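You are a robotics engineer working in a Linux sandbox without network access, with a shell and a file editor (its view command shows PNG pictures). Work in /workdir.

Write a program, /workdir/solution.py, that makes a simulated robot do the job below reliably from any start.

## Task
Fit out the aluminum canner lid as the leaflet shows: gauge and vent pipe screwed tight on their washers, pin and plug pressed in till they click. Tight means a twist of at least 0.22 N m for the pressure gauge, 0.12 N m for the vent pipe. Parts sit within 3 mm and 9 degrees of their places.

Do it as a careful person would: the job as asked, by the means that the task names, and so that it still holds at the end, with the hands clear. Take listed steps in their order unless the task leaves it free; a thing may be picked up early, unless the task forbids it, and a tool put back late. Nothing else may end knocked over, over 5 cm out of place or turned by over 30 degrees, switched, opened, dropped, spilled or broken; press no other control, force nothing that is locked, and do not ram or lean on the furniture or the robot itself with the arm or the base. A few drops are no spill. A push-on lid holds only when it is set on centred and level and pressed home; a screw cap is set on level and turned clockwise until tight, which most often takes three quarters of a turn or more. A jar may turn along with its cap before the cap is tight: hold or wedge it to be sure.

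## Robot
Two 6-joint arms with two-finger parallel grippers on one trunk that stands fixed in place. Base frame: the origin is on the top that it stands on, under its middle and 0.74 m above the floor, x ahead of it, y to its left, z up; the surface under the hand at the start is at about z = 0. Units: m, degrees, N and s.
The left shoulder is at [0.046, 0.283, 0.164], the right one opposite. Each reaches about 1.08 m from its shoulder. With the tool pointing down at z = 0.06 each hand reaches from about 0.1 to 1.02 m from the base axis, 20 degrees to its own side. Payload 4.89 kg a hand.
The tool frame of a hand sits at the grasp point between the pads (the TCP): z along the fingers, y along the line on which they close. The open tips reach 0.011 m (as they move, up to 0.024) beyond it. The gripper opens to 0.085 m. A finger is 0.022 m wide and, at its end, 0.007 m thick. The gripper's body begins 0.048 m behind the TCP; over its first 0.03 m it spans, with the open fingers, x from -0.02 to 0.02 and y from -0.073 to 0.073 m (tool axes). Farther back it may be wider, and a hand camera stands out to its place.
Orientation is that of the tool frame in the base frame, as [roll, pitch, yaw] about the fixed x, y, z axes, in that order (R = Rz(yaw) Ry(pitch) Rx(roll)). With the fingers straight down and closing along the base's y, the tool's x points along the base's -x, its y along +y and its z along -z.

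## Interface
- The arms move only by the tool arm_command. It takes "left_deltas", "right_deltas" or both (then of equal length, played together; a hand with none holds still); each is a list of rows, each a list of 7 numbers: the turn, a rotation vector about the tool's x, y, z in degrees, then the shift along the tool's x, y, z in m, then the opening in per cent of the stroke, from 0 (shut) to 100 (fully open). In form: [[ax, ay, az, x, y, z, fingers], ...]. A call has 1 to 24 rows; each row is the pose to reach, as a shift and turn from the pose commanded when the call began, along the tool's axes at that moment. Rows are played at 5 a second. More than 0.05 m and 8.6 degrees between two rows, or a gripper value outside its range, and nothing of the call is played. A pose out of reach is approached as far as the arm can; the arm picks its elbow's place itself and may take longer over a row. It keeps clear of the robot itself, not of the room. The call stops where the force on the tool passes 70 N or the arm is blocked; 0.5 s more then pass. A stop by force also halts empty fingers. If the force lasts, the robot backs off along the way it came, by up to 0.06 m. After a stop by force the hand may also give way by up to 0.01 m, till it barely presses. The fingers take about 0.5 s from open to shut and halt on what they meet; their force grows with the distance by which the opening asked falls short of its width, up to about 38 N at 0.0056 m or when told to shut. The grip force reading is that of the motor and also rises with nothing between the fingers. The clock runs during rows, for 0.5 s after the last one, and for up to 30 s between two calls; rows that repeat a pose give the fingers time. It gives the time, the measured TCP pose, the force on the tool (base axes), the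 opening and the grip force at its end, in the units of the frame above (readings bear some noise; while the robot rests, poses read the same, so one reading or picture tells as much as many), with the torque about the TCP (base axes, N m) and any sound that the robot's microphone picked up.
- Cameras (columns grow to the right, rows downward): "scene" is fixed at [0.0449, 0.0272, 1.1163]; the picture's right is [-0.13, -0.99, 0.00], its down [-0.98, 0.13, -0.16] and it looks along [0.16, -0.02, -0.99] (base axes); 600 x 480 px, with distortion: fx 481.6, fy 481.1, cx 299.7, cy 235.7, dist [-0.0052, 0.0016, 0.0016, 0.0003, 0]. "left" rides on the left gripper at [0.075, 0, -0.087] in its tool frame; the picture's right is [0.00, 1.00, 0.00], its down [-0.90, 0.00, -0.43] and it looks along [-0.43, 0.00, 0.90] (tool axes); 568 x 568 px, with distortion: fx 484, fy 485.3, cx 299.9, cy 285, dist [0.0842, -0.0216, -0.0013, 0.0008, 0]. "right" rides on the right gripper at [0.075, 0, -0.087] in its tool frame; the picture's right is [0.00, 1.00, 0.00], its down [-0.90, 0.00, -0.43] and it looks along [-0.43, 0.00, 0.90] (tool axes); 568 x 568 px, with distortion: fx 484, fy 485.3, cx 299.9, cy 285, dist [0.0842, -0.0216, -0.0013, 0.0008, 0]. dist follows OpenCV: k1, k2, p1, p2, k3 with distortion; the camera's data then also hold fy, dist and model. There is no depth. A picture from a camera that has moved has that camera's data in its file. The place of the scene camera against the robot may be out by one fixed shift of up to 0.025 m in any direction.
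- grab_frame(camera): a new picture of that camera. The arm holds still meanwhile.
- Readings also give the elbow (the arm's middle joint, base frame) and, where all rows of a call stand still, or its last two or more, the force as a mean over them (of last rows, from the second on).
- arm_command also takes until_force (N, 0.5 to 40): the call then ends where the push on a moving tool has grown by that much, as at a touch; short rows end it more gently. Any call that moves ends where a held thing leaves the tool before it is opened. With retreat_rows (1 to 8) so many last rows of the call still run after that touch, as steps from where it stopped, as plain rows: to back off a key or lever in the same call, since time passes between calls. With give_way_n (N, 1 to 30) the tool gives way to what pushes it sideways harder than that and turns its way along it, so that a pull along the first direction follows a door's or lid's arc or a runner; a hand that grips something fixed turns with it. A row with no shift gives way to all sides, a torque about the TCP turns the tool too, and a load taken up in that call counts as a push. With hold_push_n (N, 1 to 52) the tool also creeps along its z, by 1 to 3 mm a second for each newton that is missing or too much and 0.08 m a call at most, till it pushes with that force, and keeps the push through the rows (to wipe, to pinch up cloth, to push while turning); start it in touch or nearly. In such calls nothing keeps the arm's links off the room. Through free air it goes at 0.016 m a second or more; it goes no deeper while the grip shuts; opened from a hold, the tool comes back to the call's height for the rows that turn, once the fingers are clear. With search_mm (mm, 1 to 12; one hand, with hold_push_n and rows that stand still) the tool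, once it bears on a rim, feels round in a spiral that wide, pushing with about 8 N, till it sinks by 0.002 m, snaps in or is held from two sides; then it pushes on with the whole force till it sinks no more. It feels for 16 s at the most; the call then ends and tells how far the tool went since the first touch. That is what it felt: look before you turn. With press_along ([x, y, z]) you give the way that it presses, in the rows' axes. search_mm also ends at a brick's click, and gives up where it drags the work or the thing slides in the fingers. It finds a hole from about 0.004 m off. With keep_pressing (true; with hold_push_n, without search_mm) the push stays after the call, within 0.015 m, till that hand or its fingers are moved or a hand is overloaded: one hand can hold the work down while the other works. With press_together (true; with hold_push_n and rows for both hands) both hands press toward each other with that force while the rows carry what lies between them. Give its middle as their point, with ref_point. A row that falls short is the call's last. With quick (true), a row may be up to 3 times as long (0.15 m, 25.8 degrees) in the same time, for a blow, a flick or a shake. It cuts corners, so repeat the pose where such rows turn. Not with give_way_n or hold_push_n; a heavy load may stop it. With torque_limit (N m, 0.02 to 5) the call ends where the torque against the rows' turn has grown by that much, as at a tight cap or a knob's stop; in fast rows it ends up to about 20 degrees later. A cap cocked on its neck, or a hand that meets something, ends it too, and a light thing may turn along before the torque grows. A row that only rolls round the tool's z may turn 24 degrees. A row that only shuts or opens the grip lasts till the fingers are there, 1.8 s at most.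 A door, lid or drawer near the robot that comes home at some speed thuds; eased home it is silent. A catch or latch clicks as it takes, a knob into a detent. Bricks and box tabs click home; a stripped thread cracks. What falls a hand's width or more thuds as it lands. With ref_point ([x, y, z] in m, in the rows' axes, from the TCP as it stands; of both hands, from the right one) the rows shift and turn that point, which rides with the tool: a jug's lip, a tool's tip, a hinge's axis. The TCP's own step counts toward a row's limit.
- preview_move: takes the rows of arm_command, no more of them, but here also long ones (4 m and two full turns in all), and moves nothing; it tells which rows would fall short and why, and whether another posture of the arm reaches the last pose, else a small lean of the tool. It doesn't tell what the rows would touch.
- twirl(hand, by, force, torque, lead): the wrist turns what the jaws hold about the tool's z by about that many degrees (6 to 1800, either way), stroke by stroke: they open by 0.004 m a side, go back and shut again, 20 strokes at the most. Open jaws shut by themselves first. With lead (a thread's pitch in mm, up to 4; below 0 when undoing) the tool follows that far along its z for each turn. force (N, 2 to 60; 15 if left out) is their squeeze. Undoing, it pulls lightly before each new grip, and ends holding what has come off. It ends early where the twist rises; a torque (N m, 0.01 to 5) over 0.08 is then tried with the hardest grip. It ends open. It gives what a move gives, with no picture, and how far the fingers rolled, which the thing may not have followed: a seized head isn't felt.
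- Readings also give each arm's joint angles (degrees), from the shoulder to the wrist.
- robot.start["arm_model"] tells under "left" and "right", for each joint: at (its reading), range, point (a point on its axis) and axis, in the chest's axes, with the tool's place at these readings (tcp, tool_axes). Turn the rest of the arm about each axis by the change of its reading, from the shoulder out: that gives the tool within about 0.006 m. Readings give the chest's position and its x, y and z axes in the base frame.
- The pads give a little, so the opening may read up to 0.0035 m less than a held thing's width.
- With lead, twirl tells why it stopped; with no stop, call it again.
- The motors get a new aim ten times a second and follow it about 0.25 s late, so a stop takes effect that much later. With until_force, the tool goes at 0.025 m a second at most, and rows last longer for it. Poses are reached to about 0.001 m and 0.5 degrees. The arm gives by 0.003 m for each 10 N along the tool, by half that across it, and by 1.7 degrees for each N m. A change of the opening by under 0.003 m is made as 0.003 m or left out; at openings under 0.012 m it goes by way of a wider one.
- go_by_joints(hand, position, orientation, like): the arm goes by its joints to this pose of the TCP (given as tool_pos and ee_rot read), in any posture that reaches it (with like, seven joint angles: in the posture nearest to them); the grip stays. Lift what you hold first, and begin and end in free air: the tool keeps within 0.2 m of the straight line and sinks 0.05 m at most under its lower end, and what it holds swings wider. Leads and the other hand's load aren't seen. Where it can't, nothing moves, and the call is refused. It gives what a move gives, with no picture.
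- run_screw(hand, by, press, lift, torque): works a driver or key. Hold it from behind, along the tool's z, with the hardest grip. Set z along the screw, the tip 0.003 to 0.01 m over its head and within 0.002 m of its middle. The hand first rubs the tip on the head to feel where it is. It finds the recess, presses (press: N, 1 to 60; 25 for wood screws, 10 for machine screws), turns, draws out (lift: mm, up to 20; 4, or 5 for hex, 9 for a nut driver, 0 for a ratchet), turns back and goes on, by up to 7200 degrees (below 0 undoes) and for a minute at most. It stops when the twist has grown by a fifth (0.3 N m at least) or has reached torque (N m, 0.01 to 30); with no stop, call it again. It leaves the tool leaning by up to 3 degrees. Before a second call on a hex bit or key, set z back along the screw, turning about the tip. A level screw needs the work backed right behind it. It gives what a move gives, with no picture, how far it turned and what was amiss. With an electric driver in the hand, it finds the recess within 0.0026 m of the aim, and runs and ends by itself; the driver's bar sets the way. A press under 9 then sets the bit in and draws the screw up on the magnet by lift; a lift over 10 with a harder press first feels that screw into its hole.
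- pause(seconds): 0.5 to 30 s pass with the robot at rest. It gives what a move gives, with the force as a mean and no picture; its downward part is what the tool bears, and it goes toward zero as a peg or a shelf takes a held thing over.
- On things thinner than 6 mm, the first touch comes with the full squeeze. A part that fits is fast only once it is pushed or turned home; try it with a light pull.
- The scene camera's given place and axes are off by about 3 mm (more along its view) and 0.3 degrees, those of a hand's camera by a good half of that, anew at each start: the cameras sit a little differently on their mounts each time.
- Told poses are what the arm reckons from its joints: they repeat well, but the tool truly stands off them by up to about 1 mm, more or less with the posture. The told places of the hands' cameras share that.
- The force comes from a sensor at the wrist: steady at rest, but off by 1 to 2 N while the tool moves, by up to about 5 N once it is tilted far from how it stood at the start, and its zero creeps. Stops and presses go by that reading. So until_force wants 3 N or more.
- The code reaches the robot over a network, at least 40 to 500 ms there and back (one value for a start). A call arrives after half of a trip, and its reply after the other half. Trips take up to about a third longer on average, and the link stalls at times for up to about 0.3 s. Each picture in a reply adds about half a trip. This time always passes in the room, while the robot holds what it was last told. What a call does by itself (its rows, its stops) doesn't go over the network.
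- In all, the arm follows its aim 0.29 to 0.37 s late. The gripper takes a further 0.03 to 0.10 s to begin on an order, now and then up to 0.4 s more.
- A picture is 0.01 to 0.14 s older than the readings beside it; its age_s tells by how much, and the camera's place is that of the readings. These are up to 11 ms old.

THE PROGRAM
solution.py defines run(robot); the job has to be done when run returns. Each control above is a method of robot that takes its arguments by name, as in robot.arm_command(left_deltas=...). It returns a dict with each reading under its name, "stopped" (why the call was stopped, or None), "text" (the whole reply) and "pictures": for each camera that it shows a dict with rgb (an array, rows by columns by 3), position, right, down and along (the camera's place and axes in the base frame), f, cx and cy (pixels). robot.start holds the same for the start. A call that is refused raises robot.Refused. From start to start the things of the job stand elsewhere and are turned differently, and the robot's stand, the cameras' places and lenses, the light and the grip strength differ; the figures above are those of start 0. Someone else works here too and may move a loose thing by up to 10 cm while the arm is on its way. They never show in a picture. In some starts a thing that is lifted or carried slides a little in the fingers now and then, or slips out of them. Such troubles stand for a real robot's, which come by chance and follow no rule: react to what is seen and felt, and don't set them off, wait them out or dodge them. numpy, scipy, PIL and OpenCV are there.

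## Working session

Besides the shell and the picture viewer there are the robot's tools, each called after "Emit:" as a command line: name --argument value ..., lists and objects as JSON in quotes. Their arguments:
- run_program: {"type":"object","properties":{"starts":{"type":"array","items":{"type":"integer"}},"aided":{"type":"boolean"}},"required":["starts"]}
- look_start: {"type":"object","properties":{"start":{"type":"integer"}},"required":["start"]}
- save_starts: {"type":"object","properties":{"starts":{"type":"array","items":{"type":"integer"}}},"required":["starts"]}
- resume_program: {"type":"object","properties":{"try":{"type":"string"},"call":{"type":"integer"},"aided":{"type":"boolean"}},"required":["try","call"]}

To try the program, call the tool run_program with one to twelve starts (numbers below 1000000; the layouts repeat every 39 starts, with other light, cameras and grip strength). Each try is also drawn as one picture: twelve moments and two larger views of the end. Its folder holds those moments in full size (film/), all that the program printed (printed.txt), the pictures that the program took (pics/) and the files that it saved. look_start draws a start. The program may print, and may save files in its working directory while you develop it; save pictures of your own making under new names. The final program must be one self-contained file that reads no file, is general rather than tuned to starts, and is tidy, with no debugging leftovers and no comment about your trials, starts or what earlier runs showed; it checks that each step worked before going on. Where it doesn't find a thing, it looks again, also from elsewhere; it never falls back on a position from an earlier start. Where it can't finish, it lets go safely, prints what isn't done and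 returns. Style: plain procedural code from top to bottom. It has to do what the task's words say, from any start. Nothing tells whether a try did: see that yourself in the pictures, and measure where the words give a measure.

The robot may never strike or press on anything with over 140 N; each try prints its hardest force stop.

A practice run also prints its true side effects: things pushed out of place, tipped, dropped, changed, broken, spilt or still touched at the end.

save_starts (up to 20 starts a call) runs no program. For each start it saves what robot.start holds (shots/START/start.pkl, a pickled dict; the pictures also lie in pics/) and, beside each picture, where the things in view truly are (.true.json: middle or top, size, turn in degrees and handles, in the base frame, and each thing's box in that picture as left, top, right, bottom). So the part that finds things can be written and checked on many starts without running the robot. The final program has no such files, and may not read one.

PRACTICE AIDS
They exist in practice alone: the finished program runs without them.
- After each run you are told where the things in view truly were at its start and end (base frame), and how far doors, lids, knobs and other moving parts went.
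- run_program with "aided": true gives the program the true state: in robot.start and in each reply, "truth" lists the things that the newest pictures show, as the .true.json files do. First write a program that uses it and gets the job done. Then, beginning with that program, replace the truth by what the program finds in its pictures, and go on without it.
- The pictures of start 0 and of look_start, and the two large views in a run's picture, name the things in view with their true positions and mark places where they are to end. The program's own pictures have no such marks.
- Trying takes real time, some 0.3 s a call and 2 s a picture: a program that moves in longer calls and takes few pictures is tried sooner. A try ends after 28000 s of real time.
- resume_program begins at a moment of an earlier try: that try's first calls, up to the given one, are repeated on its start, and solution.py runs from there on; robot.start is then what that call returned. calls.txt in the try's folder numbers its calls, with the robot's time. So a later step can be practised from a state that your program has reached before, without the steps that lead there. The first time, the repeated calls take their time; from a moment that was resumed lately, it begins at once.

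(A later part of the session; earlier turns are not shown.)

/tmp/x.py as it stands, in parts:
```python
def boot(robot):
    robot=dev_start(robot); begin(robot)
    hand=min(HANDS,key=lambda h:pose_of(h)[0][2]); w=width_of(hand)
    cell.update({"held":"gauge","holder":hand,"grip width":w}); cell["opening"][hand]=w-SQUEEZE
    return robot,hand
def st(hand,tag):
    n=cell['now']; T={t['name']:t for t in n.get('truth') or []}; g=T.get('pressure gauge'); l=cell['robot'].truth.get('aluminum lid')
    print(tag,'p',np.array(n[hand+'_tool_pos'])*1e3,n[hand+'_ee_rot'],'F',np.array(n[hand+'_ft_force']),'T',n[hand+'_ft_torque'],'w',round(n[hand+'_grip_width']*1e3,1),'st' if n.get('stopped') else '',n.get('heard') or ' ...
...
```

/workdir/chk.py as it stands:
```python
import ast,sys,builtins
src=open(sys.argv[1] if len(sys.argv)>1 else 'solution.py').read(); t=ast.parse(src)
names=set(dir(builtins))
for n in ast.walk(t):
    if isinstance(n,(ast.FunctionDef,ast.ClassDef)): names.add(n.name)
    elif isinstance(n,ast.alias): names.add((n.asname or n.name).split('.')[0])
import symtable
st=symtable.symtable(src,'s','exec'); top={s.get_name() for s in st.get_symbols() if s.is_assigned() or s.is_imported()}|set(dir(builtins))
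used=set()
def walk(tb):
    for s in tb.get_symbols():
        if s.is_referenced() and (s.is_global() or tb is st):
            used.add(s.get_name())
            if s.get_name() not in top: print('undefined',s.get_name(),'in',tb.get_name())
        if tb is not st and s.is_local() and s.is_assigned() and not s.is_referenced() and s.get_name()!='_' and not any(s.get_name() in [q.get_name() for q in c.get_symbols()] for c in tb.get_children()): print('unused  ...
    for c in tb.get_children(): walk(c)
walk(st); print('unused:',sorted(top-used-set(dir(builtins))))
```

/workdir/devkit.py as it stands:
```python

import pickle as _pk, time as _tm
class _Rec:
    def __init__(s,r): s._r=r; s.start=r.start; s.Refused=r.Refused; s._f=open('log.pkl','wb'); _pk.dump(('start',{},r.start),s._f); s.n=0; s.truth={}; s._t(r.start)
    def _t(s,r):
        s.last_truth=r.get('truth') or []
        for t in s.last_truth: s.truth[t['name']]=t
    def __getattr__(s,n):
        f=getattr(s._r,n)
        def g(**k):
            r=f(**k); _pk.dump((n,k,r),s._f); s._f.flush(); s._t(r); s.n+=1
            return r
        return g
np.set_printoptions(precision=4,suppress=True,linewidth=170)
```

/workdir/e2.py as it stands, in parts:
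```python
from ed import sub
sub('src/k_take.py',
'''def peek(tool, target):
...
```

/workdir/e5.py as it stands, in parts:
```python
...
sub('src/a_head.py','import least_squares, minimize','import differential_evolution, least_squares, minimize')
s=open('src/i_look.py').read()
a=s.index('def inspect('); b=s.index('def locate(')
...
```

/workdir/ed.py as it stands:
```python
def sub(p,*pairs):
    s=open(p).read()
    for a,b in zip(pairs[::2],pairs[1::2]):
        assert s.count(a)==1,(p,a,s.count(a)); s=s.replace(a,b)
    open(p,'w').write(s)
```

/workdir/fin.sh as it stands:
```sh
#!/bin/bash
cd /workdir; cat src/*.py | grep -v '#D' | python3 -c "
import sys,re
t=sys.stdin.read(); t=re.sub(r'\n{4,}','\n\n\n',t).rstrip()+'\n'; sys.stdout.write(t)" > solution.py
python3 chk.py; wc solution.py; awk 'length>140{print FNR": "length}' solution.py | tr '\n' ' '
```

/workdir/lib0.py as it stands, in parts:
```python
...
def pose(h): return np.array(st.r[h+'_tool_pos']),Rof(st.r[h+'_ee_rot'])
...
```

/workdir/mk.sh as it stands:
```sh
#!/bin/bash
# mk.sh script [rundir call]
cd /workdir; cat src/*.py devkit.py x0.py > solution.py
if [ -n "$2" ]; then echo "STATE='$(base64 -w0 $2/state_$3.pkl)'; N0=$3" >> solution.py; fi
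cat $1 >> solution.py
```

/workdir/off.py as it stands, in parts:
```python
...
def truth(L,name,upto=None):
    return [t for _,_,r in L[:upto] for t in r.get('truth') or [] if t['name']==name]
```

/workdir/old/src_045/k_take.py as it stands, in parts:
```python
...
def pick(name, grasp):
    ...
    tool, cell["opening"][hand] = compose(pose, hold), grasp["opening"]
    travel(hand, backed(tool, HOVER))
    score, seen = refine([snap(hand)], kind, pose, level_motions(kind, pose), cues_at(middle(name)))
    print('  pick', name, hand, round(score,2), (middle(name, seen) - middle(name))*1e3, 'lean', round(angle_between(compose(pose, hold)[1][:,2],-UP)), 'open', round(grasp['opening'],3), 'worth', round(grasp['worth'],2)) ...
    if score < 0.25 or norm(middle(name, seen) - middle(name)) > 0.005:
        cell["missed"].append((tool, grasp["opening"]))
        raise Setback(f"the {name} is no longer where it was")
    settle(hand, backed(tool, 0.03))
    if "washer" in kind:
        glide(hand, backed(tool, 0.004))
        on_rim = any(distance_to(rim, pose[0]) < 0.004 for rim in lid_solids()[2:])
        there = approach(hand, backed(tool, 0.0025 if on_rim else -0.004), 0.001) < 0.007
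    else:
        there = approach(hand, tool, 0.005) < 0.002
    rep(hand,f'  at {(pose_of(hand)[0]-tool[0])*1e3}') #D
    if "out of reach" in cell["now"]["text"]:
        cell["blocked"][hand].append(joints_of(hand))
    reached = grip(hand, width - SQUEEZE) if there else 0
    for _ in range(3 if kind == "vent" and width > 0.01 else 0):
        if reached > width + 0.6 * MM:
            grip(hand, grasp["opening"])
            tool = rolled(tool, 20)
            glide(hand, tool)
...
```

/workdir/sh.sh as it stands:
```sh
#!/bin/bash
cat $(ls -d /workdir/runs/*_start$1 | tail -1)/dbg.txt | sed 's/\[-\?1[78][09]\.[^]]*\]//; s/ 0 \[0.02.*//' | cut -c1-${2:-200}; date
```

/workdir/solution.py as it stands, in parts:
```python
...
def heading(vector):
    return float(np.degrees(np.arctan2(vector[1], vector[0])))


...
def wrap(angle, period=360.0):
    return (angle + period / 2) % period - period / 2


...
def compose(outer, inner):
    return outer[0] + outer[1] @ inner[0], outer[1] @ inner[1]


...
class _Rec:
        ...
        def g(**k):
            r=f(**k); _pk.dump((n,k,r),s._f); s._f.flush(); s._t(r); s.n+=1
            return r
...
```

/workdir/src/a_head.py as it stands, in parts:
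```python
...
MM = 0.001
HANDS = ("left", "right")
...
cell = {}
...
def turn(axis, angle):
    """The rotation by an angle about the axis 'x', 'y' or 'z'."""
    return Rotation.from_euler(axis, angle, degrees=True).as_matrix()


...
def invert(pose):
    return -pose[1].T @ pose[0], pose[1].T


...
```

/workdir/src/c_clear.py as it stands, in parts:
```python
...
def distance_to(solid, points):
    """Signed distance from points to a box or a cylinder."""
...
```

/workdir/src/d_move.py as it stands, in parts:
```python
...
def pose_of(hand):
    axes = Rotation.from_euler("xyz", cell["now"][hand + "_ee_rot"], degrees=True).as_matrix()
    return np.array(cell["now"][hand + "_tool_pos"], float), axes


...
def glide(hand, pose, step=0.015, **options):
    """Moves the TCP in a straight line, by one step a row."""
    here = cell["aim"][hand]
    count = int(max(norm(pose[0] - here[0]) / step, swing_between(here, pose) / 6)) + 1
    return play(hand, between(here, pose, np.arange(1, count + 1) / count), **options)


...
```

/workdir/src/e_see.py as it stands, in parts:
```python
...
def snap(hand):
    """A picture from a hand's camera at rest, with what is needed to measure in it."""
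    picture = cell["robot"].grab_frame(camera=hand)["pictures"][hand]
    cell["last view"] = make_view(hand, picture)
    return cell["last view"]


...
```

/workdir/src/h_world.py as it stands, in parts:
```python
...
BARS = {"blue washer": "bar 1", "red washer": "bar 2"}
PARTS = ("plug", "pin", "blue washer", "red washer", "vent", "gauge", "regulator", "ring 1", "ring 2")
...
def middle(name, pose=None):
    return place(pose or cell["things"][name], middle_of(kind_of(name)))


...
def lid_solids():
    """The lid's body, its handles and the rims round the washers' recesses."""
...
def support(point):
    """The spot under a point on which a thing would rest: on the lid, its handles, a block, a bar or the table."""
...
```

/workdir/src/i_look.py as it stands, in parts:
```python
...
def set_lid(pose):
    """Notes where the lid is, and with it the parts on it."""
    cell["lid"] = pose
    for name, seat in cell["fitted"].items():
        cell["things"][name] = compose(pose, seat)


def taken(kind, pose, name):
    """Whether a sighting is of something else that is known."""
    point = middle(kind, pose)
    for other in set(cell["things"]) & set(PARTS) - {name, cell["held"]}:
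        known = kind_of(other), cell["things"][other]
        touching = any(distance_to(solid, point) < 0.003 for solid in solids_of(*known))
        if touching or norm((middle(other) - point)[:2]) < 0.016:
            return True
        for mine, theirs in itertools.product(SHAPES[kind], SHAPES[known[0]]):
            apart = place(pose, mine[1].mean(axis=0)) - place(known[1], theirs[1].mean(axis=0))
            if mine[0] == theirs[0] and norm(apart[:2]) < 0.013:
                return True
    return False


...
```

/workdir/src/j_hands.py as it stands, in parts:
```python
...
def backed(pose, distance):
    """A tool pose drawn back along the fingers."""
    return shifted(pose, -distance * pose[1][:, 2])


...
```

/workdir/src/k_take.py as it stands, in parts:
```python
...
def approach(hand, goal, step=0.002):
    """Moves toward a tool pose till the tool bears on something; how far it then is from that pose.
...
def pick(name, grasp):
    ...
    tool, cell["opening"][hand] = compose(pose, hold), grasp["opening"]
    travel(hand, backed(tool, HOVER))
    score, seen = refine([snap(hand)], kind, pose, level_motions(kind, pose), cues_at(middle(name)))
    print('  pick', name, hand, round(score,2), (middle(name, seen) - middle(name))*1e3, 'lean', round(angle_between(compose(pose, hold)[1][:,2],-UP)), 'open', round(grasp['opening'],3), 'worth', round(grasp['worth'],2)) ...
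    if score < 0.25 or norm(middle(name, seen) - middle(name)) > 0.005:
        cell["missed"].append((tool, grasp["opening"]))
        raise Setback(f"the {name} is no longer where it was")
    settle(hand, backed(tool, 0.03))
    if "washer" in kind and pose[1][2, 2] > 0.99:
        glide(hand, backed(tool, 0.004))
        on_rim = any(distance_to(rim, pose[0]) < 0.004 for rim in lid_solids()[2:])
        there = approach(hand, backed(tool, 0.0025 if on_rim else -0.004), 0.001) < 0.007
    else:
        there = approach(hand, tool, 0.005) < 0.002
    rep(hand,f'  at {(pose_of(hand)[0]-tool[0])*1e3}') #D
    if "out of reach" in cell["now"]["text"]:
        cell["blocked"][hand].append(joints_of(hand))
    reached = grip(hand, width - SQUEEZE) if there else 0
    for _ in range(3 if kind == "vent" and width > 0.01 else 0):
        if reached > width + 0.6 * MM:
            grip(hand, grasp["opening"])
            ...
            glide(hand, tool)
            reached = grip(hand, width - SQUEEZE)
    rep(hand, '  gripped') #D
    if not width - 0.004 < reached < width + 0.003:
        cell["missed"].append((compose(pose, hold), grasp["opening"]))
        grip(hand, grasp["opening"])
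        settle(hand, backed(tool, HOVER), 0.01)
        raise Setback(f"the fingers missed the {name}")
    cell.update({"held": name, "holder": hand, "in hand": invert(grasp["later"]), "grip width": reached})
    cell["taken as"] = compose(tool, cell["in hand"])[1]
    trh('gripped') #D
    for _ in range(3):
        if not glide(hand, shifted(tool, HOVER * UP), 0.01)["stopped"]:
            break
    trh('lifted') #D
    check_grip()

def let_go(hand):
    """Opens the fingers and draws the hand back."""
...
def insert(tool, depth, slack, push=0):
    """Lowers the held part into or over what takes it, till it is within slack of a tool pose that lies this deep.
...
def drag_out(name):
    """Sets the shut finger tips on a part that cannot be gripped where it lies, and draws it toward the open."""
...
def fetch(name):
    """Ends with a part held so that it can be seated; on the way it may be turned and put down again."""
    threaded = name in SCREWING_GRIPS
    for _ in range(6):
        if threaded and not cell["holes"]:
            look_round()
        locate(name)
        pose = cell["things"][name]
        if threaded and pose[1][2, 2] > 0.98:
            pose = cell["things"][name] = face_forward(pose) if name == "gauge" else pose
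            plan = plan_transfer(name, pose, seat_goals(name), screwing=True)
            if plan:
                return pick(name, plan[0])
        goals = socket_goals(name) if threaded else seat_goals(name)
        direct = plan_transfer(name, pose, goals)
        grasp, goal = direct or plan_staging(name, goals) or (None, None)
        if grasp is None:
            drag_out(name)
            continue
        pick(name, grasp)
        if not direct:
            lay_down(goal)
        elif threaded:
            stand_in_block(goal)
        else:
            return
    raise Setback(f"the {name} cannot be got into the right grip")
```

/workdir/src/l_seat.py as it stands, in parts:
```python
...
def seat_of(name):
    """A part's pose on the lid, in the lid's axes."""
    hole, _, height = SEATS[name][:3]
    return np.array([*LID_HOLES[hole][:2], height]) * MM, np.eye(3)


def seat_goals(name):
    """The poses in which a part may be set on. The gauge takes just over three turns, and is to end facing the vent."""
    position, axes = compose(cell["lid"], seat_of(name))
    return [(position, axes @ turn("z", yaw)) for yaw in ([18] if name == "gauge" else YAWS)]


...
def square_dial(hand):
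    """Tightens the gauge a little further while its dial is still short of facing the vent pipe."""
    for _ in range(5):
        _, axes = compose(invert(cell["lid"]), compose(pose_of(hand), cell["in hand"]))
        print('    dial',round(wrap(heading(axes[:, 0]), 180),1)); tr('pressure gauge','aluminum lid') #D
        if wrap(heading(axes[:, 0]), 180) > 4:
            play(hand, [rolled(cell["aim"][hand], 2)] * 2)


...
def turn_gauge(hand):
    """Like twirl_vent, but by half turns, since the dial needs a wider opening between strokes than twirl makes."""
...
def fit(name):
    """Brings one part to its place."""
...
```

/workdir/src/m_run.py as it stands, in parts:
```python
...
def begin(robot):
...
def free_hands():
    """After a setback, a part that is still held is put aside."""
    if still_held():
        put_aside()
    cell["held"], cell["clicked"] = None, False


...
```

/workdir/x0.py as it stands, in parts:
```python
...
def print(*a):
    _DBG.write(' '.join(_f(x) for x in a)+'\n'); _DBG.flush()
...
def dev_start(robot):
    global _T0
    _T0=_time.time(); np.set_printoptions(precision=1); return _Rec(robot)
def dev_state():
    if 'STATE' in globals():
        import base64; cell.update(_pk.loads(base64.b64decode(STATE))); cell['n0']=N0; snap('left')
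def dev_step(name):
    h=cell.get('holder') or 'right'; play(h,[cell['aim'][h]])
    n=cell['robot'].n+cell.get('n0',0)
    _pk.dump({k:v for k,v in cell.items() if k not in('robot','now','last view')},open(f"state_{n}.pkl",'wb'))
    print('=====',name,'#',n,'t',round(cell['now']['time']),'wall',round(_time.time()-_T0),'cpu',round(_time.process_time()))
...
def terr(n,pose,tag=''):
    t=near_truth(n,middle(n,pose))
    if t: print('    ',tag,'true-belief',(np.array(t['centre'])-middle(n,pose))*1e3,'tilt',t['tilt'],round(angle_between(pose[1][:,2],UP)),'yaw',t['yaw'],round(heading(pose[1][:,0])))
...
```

View /workdir/runs/056_start0/film.png

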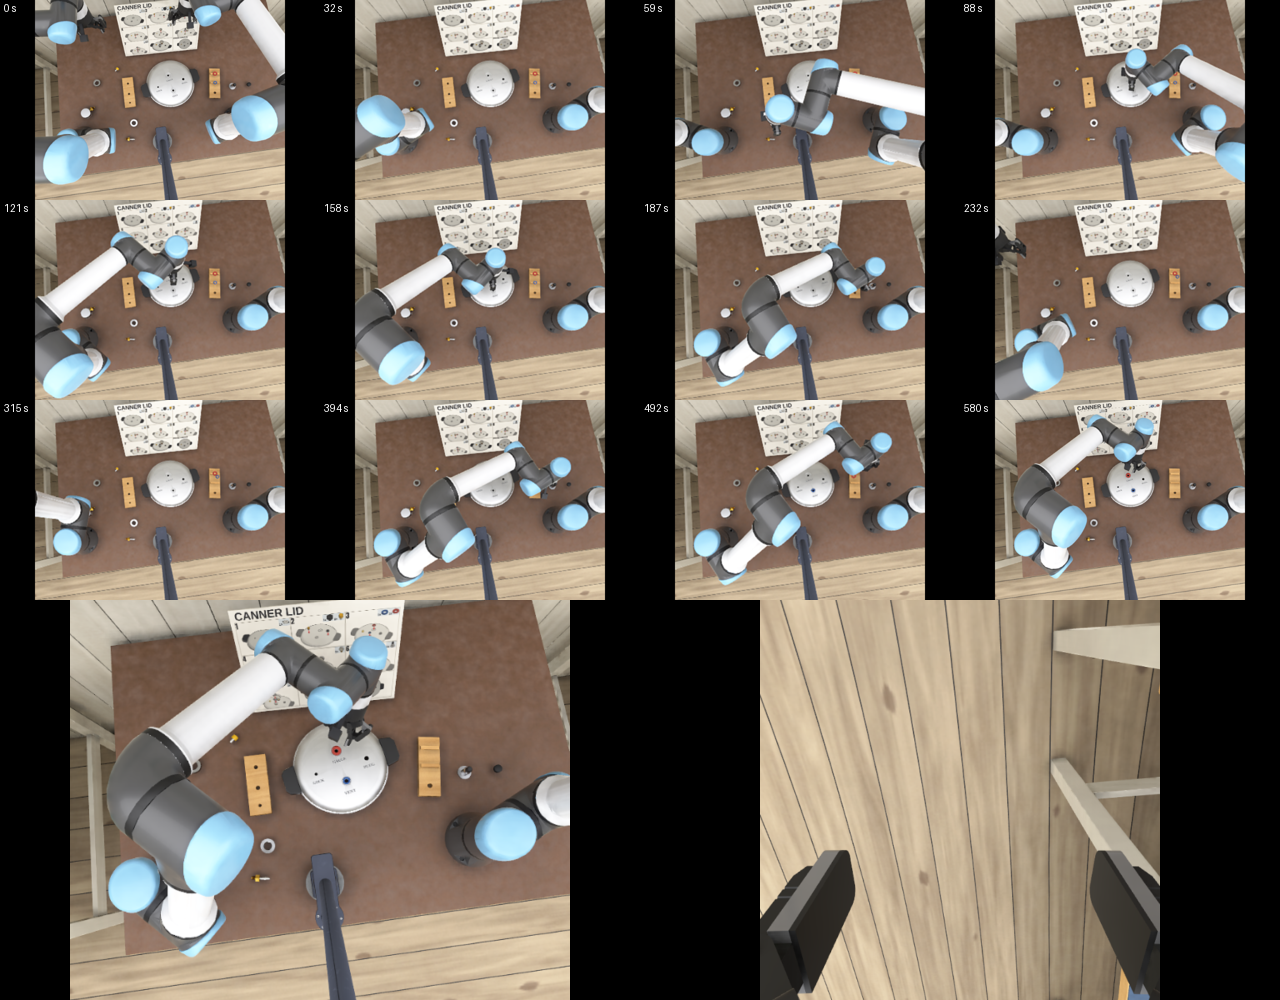

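```bash
cd /workdir; cat > /tmp/e.py <<'E'
import sys; sys.path.insert(0,'/workdir')
from ed import sub
sub('src/k_take.py','''    if "washer" in kind and pose[1][2, 2] > 0.99:
        glide(hand, backed(tool, 0.004))
        on_rim = any(distance_to(rim, pose[0]) < 0.004 for rim in lid_solids()[2:])
        there = approach(hand, backed(tool, 0.0025 if on_rim else -0.004), 0.001) < 0.007
''','''    if "washer" in kind:
        # The tips feel for the ground beside a washer, unless it is propped up or lies on a recess's rim.
        propped = pose[0][2] > support(pose[0])[2] + MM
        on_rim = any(distance_to(rim, pose[0]) < 0.004 for rim in lid_solids()[2:])
        glide(hand, backed(tool, 0.004))
        there = approach(hand, backed(tool, 0.001 if propped else 0.0025 if on_rim else -0.004), 0.001) < 0.007
''',
'''"in hand": invert(grasp["later"]), "grip width": reached})''','''"in hand": invert(grasp["later"]), "grip width": reached, "missed": []})''',
'''        if grasp is None:
            drag_out(name)
''','''        if grasp is None or len(cell["missed"]) > 2:
            cell["missed"] = []
            drag_out(name)
''')
sub('src/i_look.py','''    """Whether a sighting is of something else that is known."""
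    point = middle(kind, pose)
    for other in set(cell["things"]) & set(PARTS) - {name, cell["held"]}:
''','''    """Whether a sighting is of something else that is known. The washers are not mistaken for each other."""
    point = middle(kind, pose)
    for other in set(cell["things"]) & set(PARTS) - {name, cell["held"], *(BARS if name in BARS else ())}:
''')
E
python3 /tmp/e.py
cat > x8.py <<'E'
def run(robot):
    robot=dev_start(robot); begin(robot); dev_state(); cell["aim"] = {hand: pose_of(hand) for hand in HANDS}
    for name in ('blue washer','red washer'):
        fails=0
        while fails<6:
            try:
                free_hands()
                fit(name)
                cell["fitted"][name] = seat_of(name); set_lid(cell["lid"]); snap(cell['holder']); terr(name,cell['things'][name],'SEATED '+name)
                break
            except Setback as e:
                print('Setback',name,e); fails+=1
                if 'found' in str(e): return
    dev_step('end')
E
./mk.sh x8.py runs/056_start9 62; sed -n 72,80p runs/056_start9/calls.txt
```

```text
72 181.9 s arm_command
73 183.1 s arm_command
74 185.2 s arm_command
75 187.3 s arm_command
76 188.3 s arm_command
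77 190.1 s arm_command
78 190.2 s grab_frame
79 196.0 s arm_command
80 197.2 s arm_command
```

Emit:
resume_program --try "056_start9" --call 76 --aided true

```text
start 9: the program ran to its end; ended at 475 s after 115 calls; force stops 0; side effects: none; picture: runs/057_start9/film.png
truly, at the start (base frame, m): aluminum lid middle [0.233, -0.094, 0.016], turned 0.0 degrees; red washer middle [0.336, -0.351, 0.028], turned -96.0 degrees; blue washer middle [0.284, -0.345, 0.028], turned -96.0 degrees; weight regulator middle [0.292, -0.464, 0.024], turned -85.0 degrees; weight ring middle [0.166, 0.315, 0.005], turned 0.0 degrees; weight ring middle [0.224, 0.24, 0.005], turned 150.0 degrees; pressure gauge middle [0.311, 0.087, 0.012], turned 105.0 degrees; lock pin middle [0.314, 0.345, 0.009], turned -29.0 degrees; safety plug middle [0.258, -0.264, 0.01], turned -123.0 degrees; leaflet middle [0.593, 0.039, 0.133], turned -108.0 degrees; washer block middle [0.284, -0.345, 0.013], turned -96.0 degrees
truly, at the end (base frame, m): aluminum lid middle [0.233, -0.094, 0.016], turned 0.0 degrees; red washer middle [0.232, -0.052, 0.032], turned -131.0 degrees; blue washer middle [0.233, -0.143, 0.032], turned 108.0 degrees; weight regulator middle [0.292, -0.464, 0.024], turned -85.0 degrees; weight ring middle [0.166, 0.315, 0.005], turned 0.0 degrees; weight ring middle [0.224, 0.24, 0.005], turned 150.0 degrees; pressure gauge middle [0.311, 0.087, 0.012], turned 105.0 degrees; vent pipe middle [0.081, 0.106, 0.009], turned -93.0 degrees; lock pin middle [0.314, 0.345, 0.009], turned -29.0 degrees; fitting block middle [0.29, 0.15, 0.009], turned -90.0 degrees; washer block middle [0.284, -0.345, 0.013], turned -96.0 degrees; leaflet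 middle [0.593, 0.039, 0.133], turned -108.0 degrees
```

```bash
cd /workdir; cat runs/057_start9/dbg.txt | sed 's/  */ /g' | cut -c1-170 | head -50
```

```text
 survey for blue washer
 inspect blue washer 0.69 0.82 [336.9 -354.6 27.5] [-0.3 0.1 2.0] 0 4.1
 true-belief [-0.6 0.5 1.5] tilt 0 4 yaw 165.0 0
 pick blue washer left 0.84 [-0.1 -0.2 0.0] lean 0 open 0.032 worth 2.39
 true-belief [-0.4 0.7 1.4] tilt 0 0 yaw 165.0 -6
 at [ 0.8 -0.1 1. ] |#37 p [337.3 -354.6 53.2] F [-0.2 0.4 0.1] Tz 0.02 w 32.4 
 gripped |#38 p [336.6 -354.9 54.4] F [-0.1 0.6 2.4] Tz 0.01 w 19.6 
 inhand gripped (tool) [1.1 0.5 0.7] tilt 1 0 z [29.0 32.0]
 inhand lifted (tool) [1.0 0.7 1.3] tilt 1 0 z [87.0 90.0]
 peek [10.0 -17.3 30.0] 0 steep 21
 inhand peek (tool) [0.8 0.2 0.8] tilt 1 0 z [58.0 62.0]
 offset [-0.0 -0.2 0.0]
Setback blue washer the blue washer has dropped
 survey for blue washer
 inspect blue washer 0.81 0.82 [278.1 -105.2 31.5] [-0.0 0.0 -0.1] 0 1.8 steel
 true-belief [-0.1 0.2 0.5] tilt 0 0 yaw 107.0 0
 pick blue washer left 0.83 [-0.2 -0.3 0.0] lean 0 open 0.032 worth 3.23
 true-belief [0.1 0.5 0.5] tilt 0 0 yaw 107.0 0
 touch 3.6 push [-0.5 1.0 3.1] moved 0.0
 at [ 0.1 0.5 -0.4] |#80 p [278.2 -104.7 53.8] F [0.1 0.5 0.5] Tz 0.0 w 31.6 
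 gripped |#81 p [278.6 -104.5 54.5] F [0.4 0.9 2.4] Tz 0.01 w 20.0 
 inhand gripped (tool) [-0.6 0.1 -0.2] tilt 0 0 z [30.0 33.0]
 inhand lifted (tool) [-0.6 -0.7 0.6] tilt 0 0 z [89.0 93.0]
 peek [10.1 -17.3 30.0] 0 steep 21
 inhand peek (tool) [-0.3 0.4 0.9] tilt 0 0 z [60.0 63.0]
 offset [-0.2 -0.2 0.0]
 over |#87 p [233.3 -142.4 58.2] F [-0.1 0.4 -0.6] Tz 0.0 w 20.0 
 inhand (tool) [-0.2 -0.5 0.5] tilt 0 0 z [33.0 36.0]
 seen blue washer 0.64 [0.2 -0.9 0.0]
 SEATED blue washer true-belief [-0.3 -0.5 0.5] tilt 0 0 yaw 108.0 0
 inspect red washer 0.84 0.85 [336.8 -351.5 27.5] [-0.1 -0.1 -0.5] 0 2.1
 true-belief [0.2 0.5 0.5] tilt 0 0 yaw -98.0 0
 pick red washer left 0.86 [-0.1 0.1 0.0] lean 0 open 0.038 worth 2.98
 true-belief [0.4 0.4 0.5] tilt 0 0 yaw -98.0 -6
 touch 3.6 push [-0.6 0.1 2.1] moved 0.1
 at [ 0.1 -0.7 -0.4] |#103 p [336.9 -352.2 49.4] F [-0.2 0.4 0.2] Tz 0.0 w 38.4 
 gripped |#104 p [336.9 -351.6 50.6] F [-0.2 0.4 2.5] Tz 0.01 w 24.8 
 inhand gripped (tool) [0.1 0.6 1.3] tilt 0 0 z [26.0 29.0]
 inhand lifted (tool) [0.7 -0.2 0.5] tilt 0 0 z [85.0 88.0]
 peek [10.1 -17.3 30.0] 0 steep 21
 inhand peek (tool) [0.8 0.8 0.3] tilt 0 0 z [59.0 62.0]
 offset [-0.1 -0.1 0.0]
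 over |#110 p [232.6 -52.5 57.8] F [0.0 0.6 -0.3] Tz 0.01 w 24.8 
 inhand (tool) [0.7 -0.2 0.5] tilt 0 0 z [33.0 36.0]
 seen red washer 0.75 [-0.4 0.6 0.0]
 SEATED red washer true-belief [-0.9 0.6 0.5] tilt 0 0 yaw -131.0 0
===== end # 177 t 475 wall 434 cpu 32
```

```bash
cd /workdir; cat > x9.py <<'E'
def run(robot):
    robot,hand=boot(robot); snap(hand); st(hand,'start')
    T=robot.truth['aluminum lid']; cell['lid']=(np.r_[T['centre'][:2],0],turn('z',T['yaw'])); cell['in hand']=(np.zeros(3),np.diag([-1.,1,-1]))
    print(turn_gauge(hand)); st(hand,'tight'); let_go(hand); snap(hand); st(hand,'end')
E
cat x6.py x9.py > /tmp/x.py; ./mk.sh /tmp/x.py
```

```text
(no output)
```

Emit:
resume_program --try "047_start434" --call 545 --aided true

```text
start 434: the program ran to its end; ended at 1575 s after 104 calls; force stops 0; side effects: none; picture: runs/058_start434/film.png
truly, at the start (base frame, m): aluminum lid middle [0.257, -0.032, 0.016], turned 180.0 degrees; red washer middle [0.526, -0.243, 0.028], turned -64.0 degrees; blue washer middle [0.479, -0.266, 0.028], turned -64.0 degrees; weight regulator middle [0.162, -0.383, 0.024], turned 15.0 degrees; weight ring middle [0.372, 0.376, 0.005], turned 42.0 degrees; weight ring middle [0.266, 0.385, 0.005], turned -125.0 degrees; pressure gauge middle [0.312, 0.164, 0.012], turned -120.0 degrees; vent pipe middle [0.484, 0.32, 0.009], turned 64.0 degrees; lock pin middle [0.154, 0.161, 0.009], turned 169.0 degrees; safety plug middle [0.445, -0.207, 0.01], turned 105.0 degrees; leaflet middle [0.678, 0.078, 0.133], turned -81.0 degrees; washer block middle [0.479, -0.266, 0.013], turned -64.0 degrees; fitting block middle [0.34, 0.25, 0.009], turned -90.0 degrees
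truly, at the end (base frame, m): aluminum lid middle [0.256, -0.033, 0.016], turned 180.0 degrees; red washer middle [0.256, -0.075, 0.031], turned -27.0 degrees; blue washer middle [0.255, 0.015, 0.031], turned -47.0 degrees; weight regulator middle [0.162, -0.383, 0.024], turned 15.0 degrees; weight ring middle [0.372, 0.376, 0.005], turned 42.0 degrees; pressure gauge middle [0.256, -0.074, 0.063], turned 161.0 degrees; vent pipe middle [0.256, 0.015, 0.046], turned 97.0 degrees; lock pin middle [0.33, -0.029, 0.03], turned -21.0 degrees; safety plug middle [0.182, -0.029, 0.031], turned 115.0 degrees; washer block middle [0.479, -0.266, 0.013], turned -64.0 degrees; fitting block middle [0.34, 0.25, 0.009], turned -90.0 degrees; leaflet middle [0.678, 0.078, 0.133], turned -81.0 degrees
```

```bash
cd /workdir; ./sh.sh 434 150 | grep -v 'TRUE alum'
```

```text
start p [256.2 -75.2 101.4]  F [0.4 0.5 3.8] T [-0.02, 0.07, 0.0] w 22.7   [255.0, -75.0, 66.0] 10.0
  stroke 214 |#10 p [254.7 -75.6 100.9] F [-5.5 0.4 4.9] Tz 0.02 w 22.7  
  stroke 394 |#14 p [255.1 -74.2 99.4] F [-5.1 4.9 2.5] Tz 0.01 w 22.7  
  stroke 574 |#18 p [254.3 -75.0 98.8] F [-5.1 1.3 1.6] Tz -0.02 w 22.7  
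  stroke 754 |#22 p [254.9 -74.0 99.2] F [-5.6 5.0 5.0] Tz 0.02 w 22.7  
  stroke 934 |#26 p [254.8 -74.9 98.5] F [-5.0 2.1 2.1] Tz 0.03 w 22.7  
  stroke 1090 |#31 p [254.6 -74.5 97.9] F [0.8 0.5 0.5] Tz -0.2 w 22.7  the torque grew by the amount asked; the com 
    tighten 0.09
    tighten 0.05
    tighten 0.08
    tighten 0.09
    tighten 0.17
    tighten 0.18
    tighten 0.16
    tighten 0.29
    tighten 0.28
    tighten 0.37
    dial -18.9
     TRUE pressure gauge [256.0 -74.0 63.0] yaw 161.0 tilt 0 [22.0 103.0]
    dial -18.9
     TRUE pressure gauge [256.0 -74.0 63.0] yaw 161.0 tilt 0 [22.0 103.0]
    dial -18.9
     TRUE pressure gauge [256.0 -74.0 63.0] yaw 161.0 tilt 0 [22.0 103.0]
    dial -18.9
     TRUE pressure gauge [256.0 -74.0 63.0] yaw 161.0 tilt 0 [22.0 103.0]
    dial -18.9
     TRUE pressure gauge [256.0 -74.0 63.0] yaw 161.0 tilt 0 [22.0 103.0]
(True, np.float64(1089.7))
tight p [254.9 -74.3 97.8]  F [0.0 1.1 0.9] T [-0.12, -0.14, 0.08] w 23.0   [256.0, -74.0, 63.0] -19.0
end p [254.7 -74.0 157.6]  F [0.1 1.2 0.7] T [-0.19, 0.0, -0.03] w 33.8   [256.0, -74.0, 63.0] -19.0
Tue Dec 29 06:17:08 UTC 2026
```

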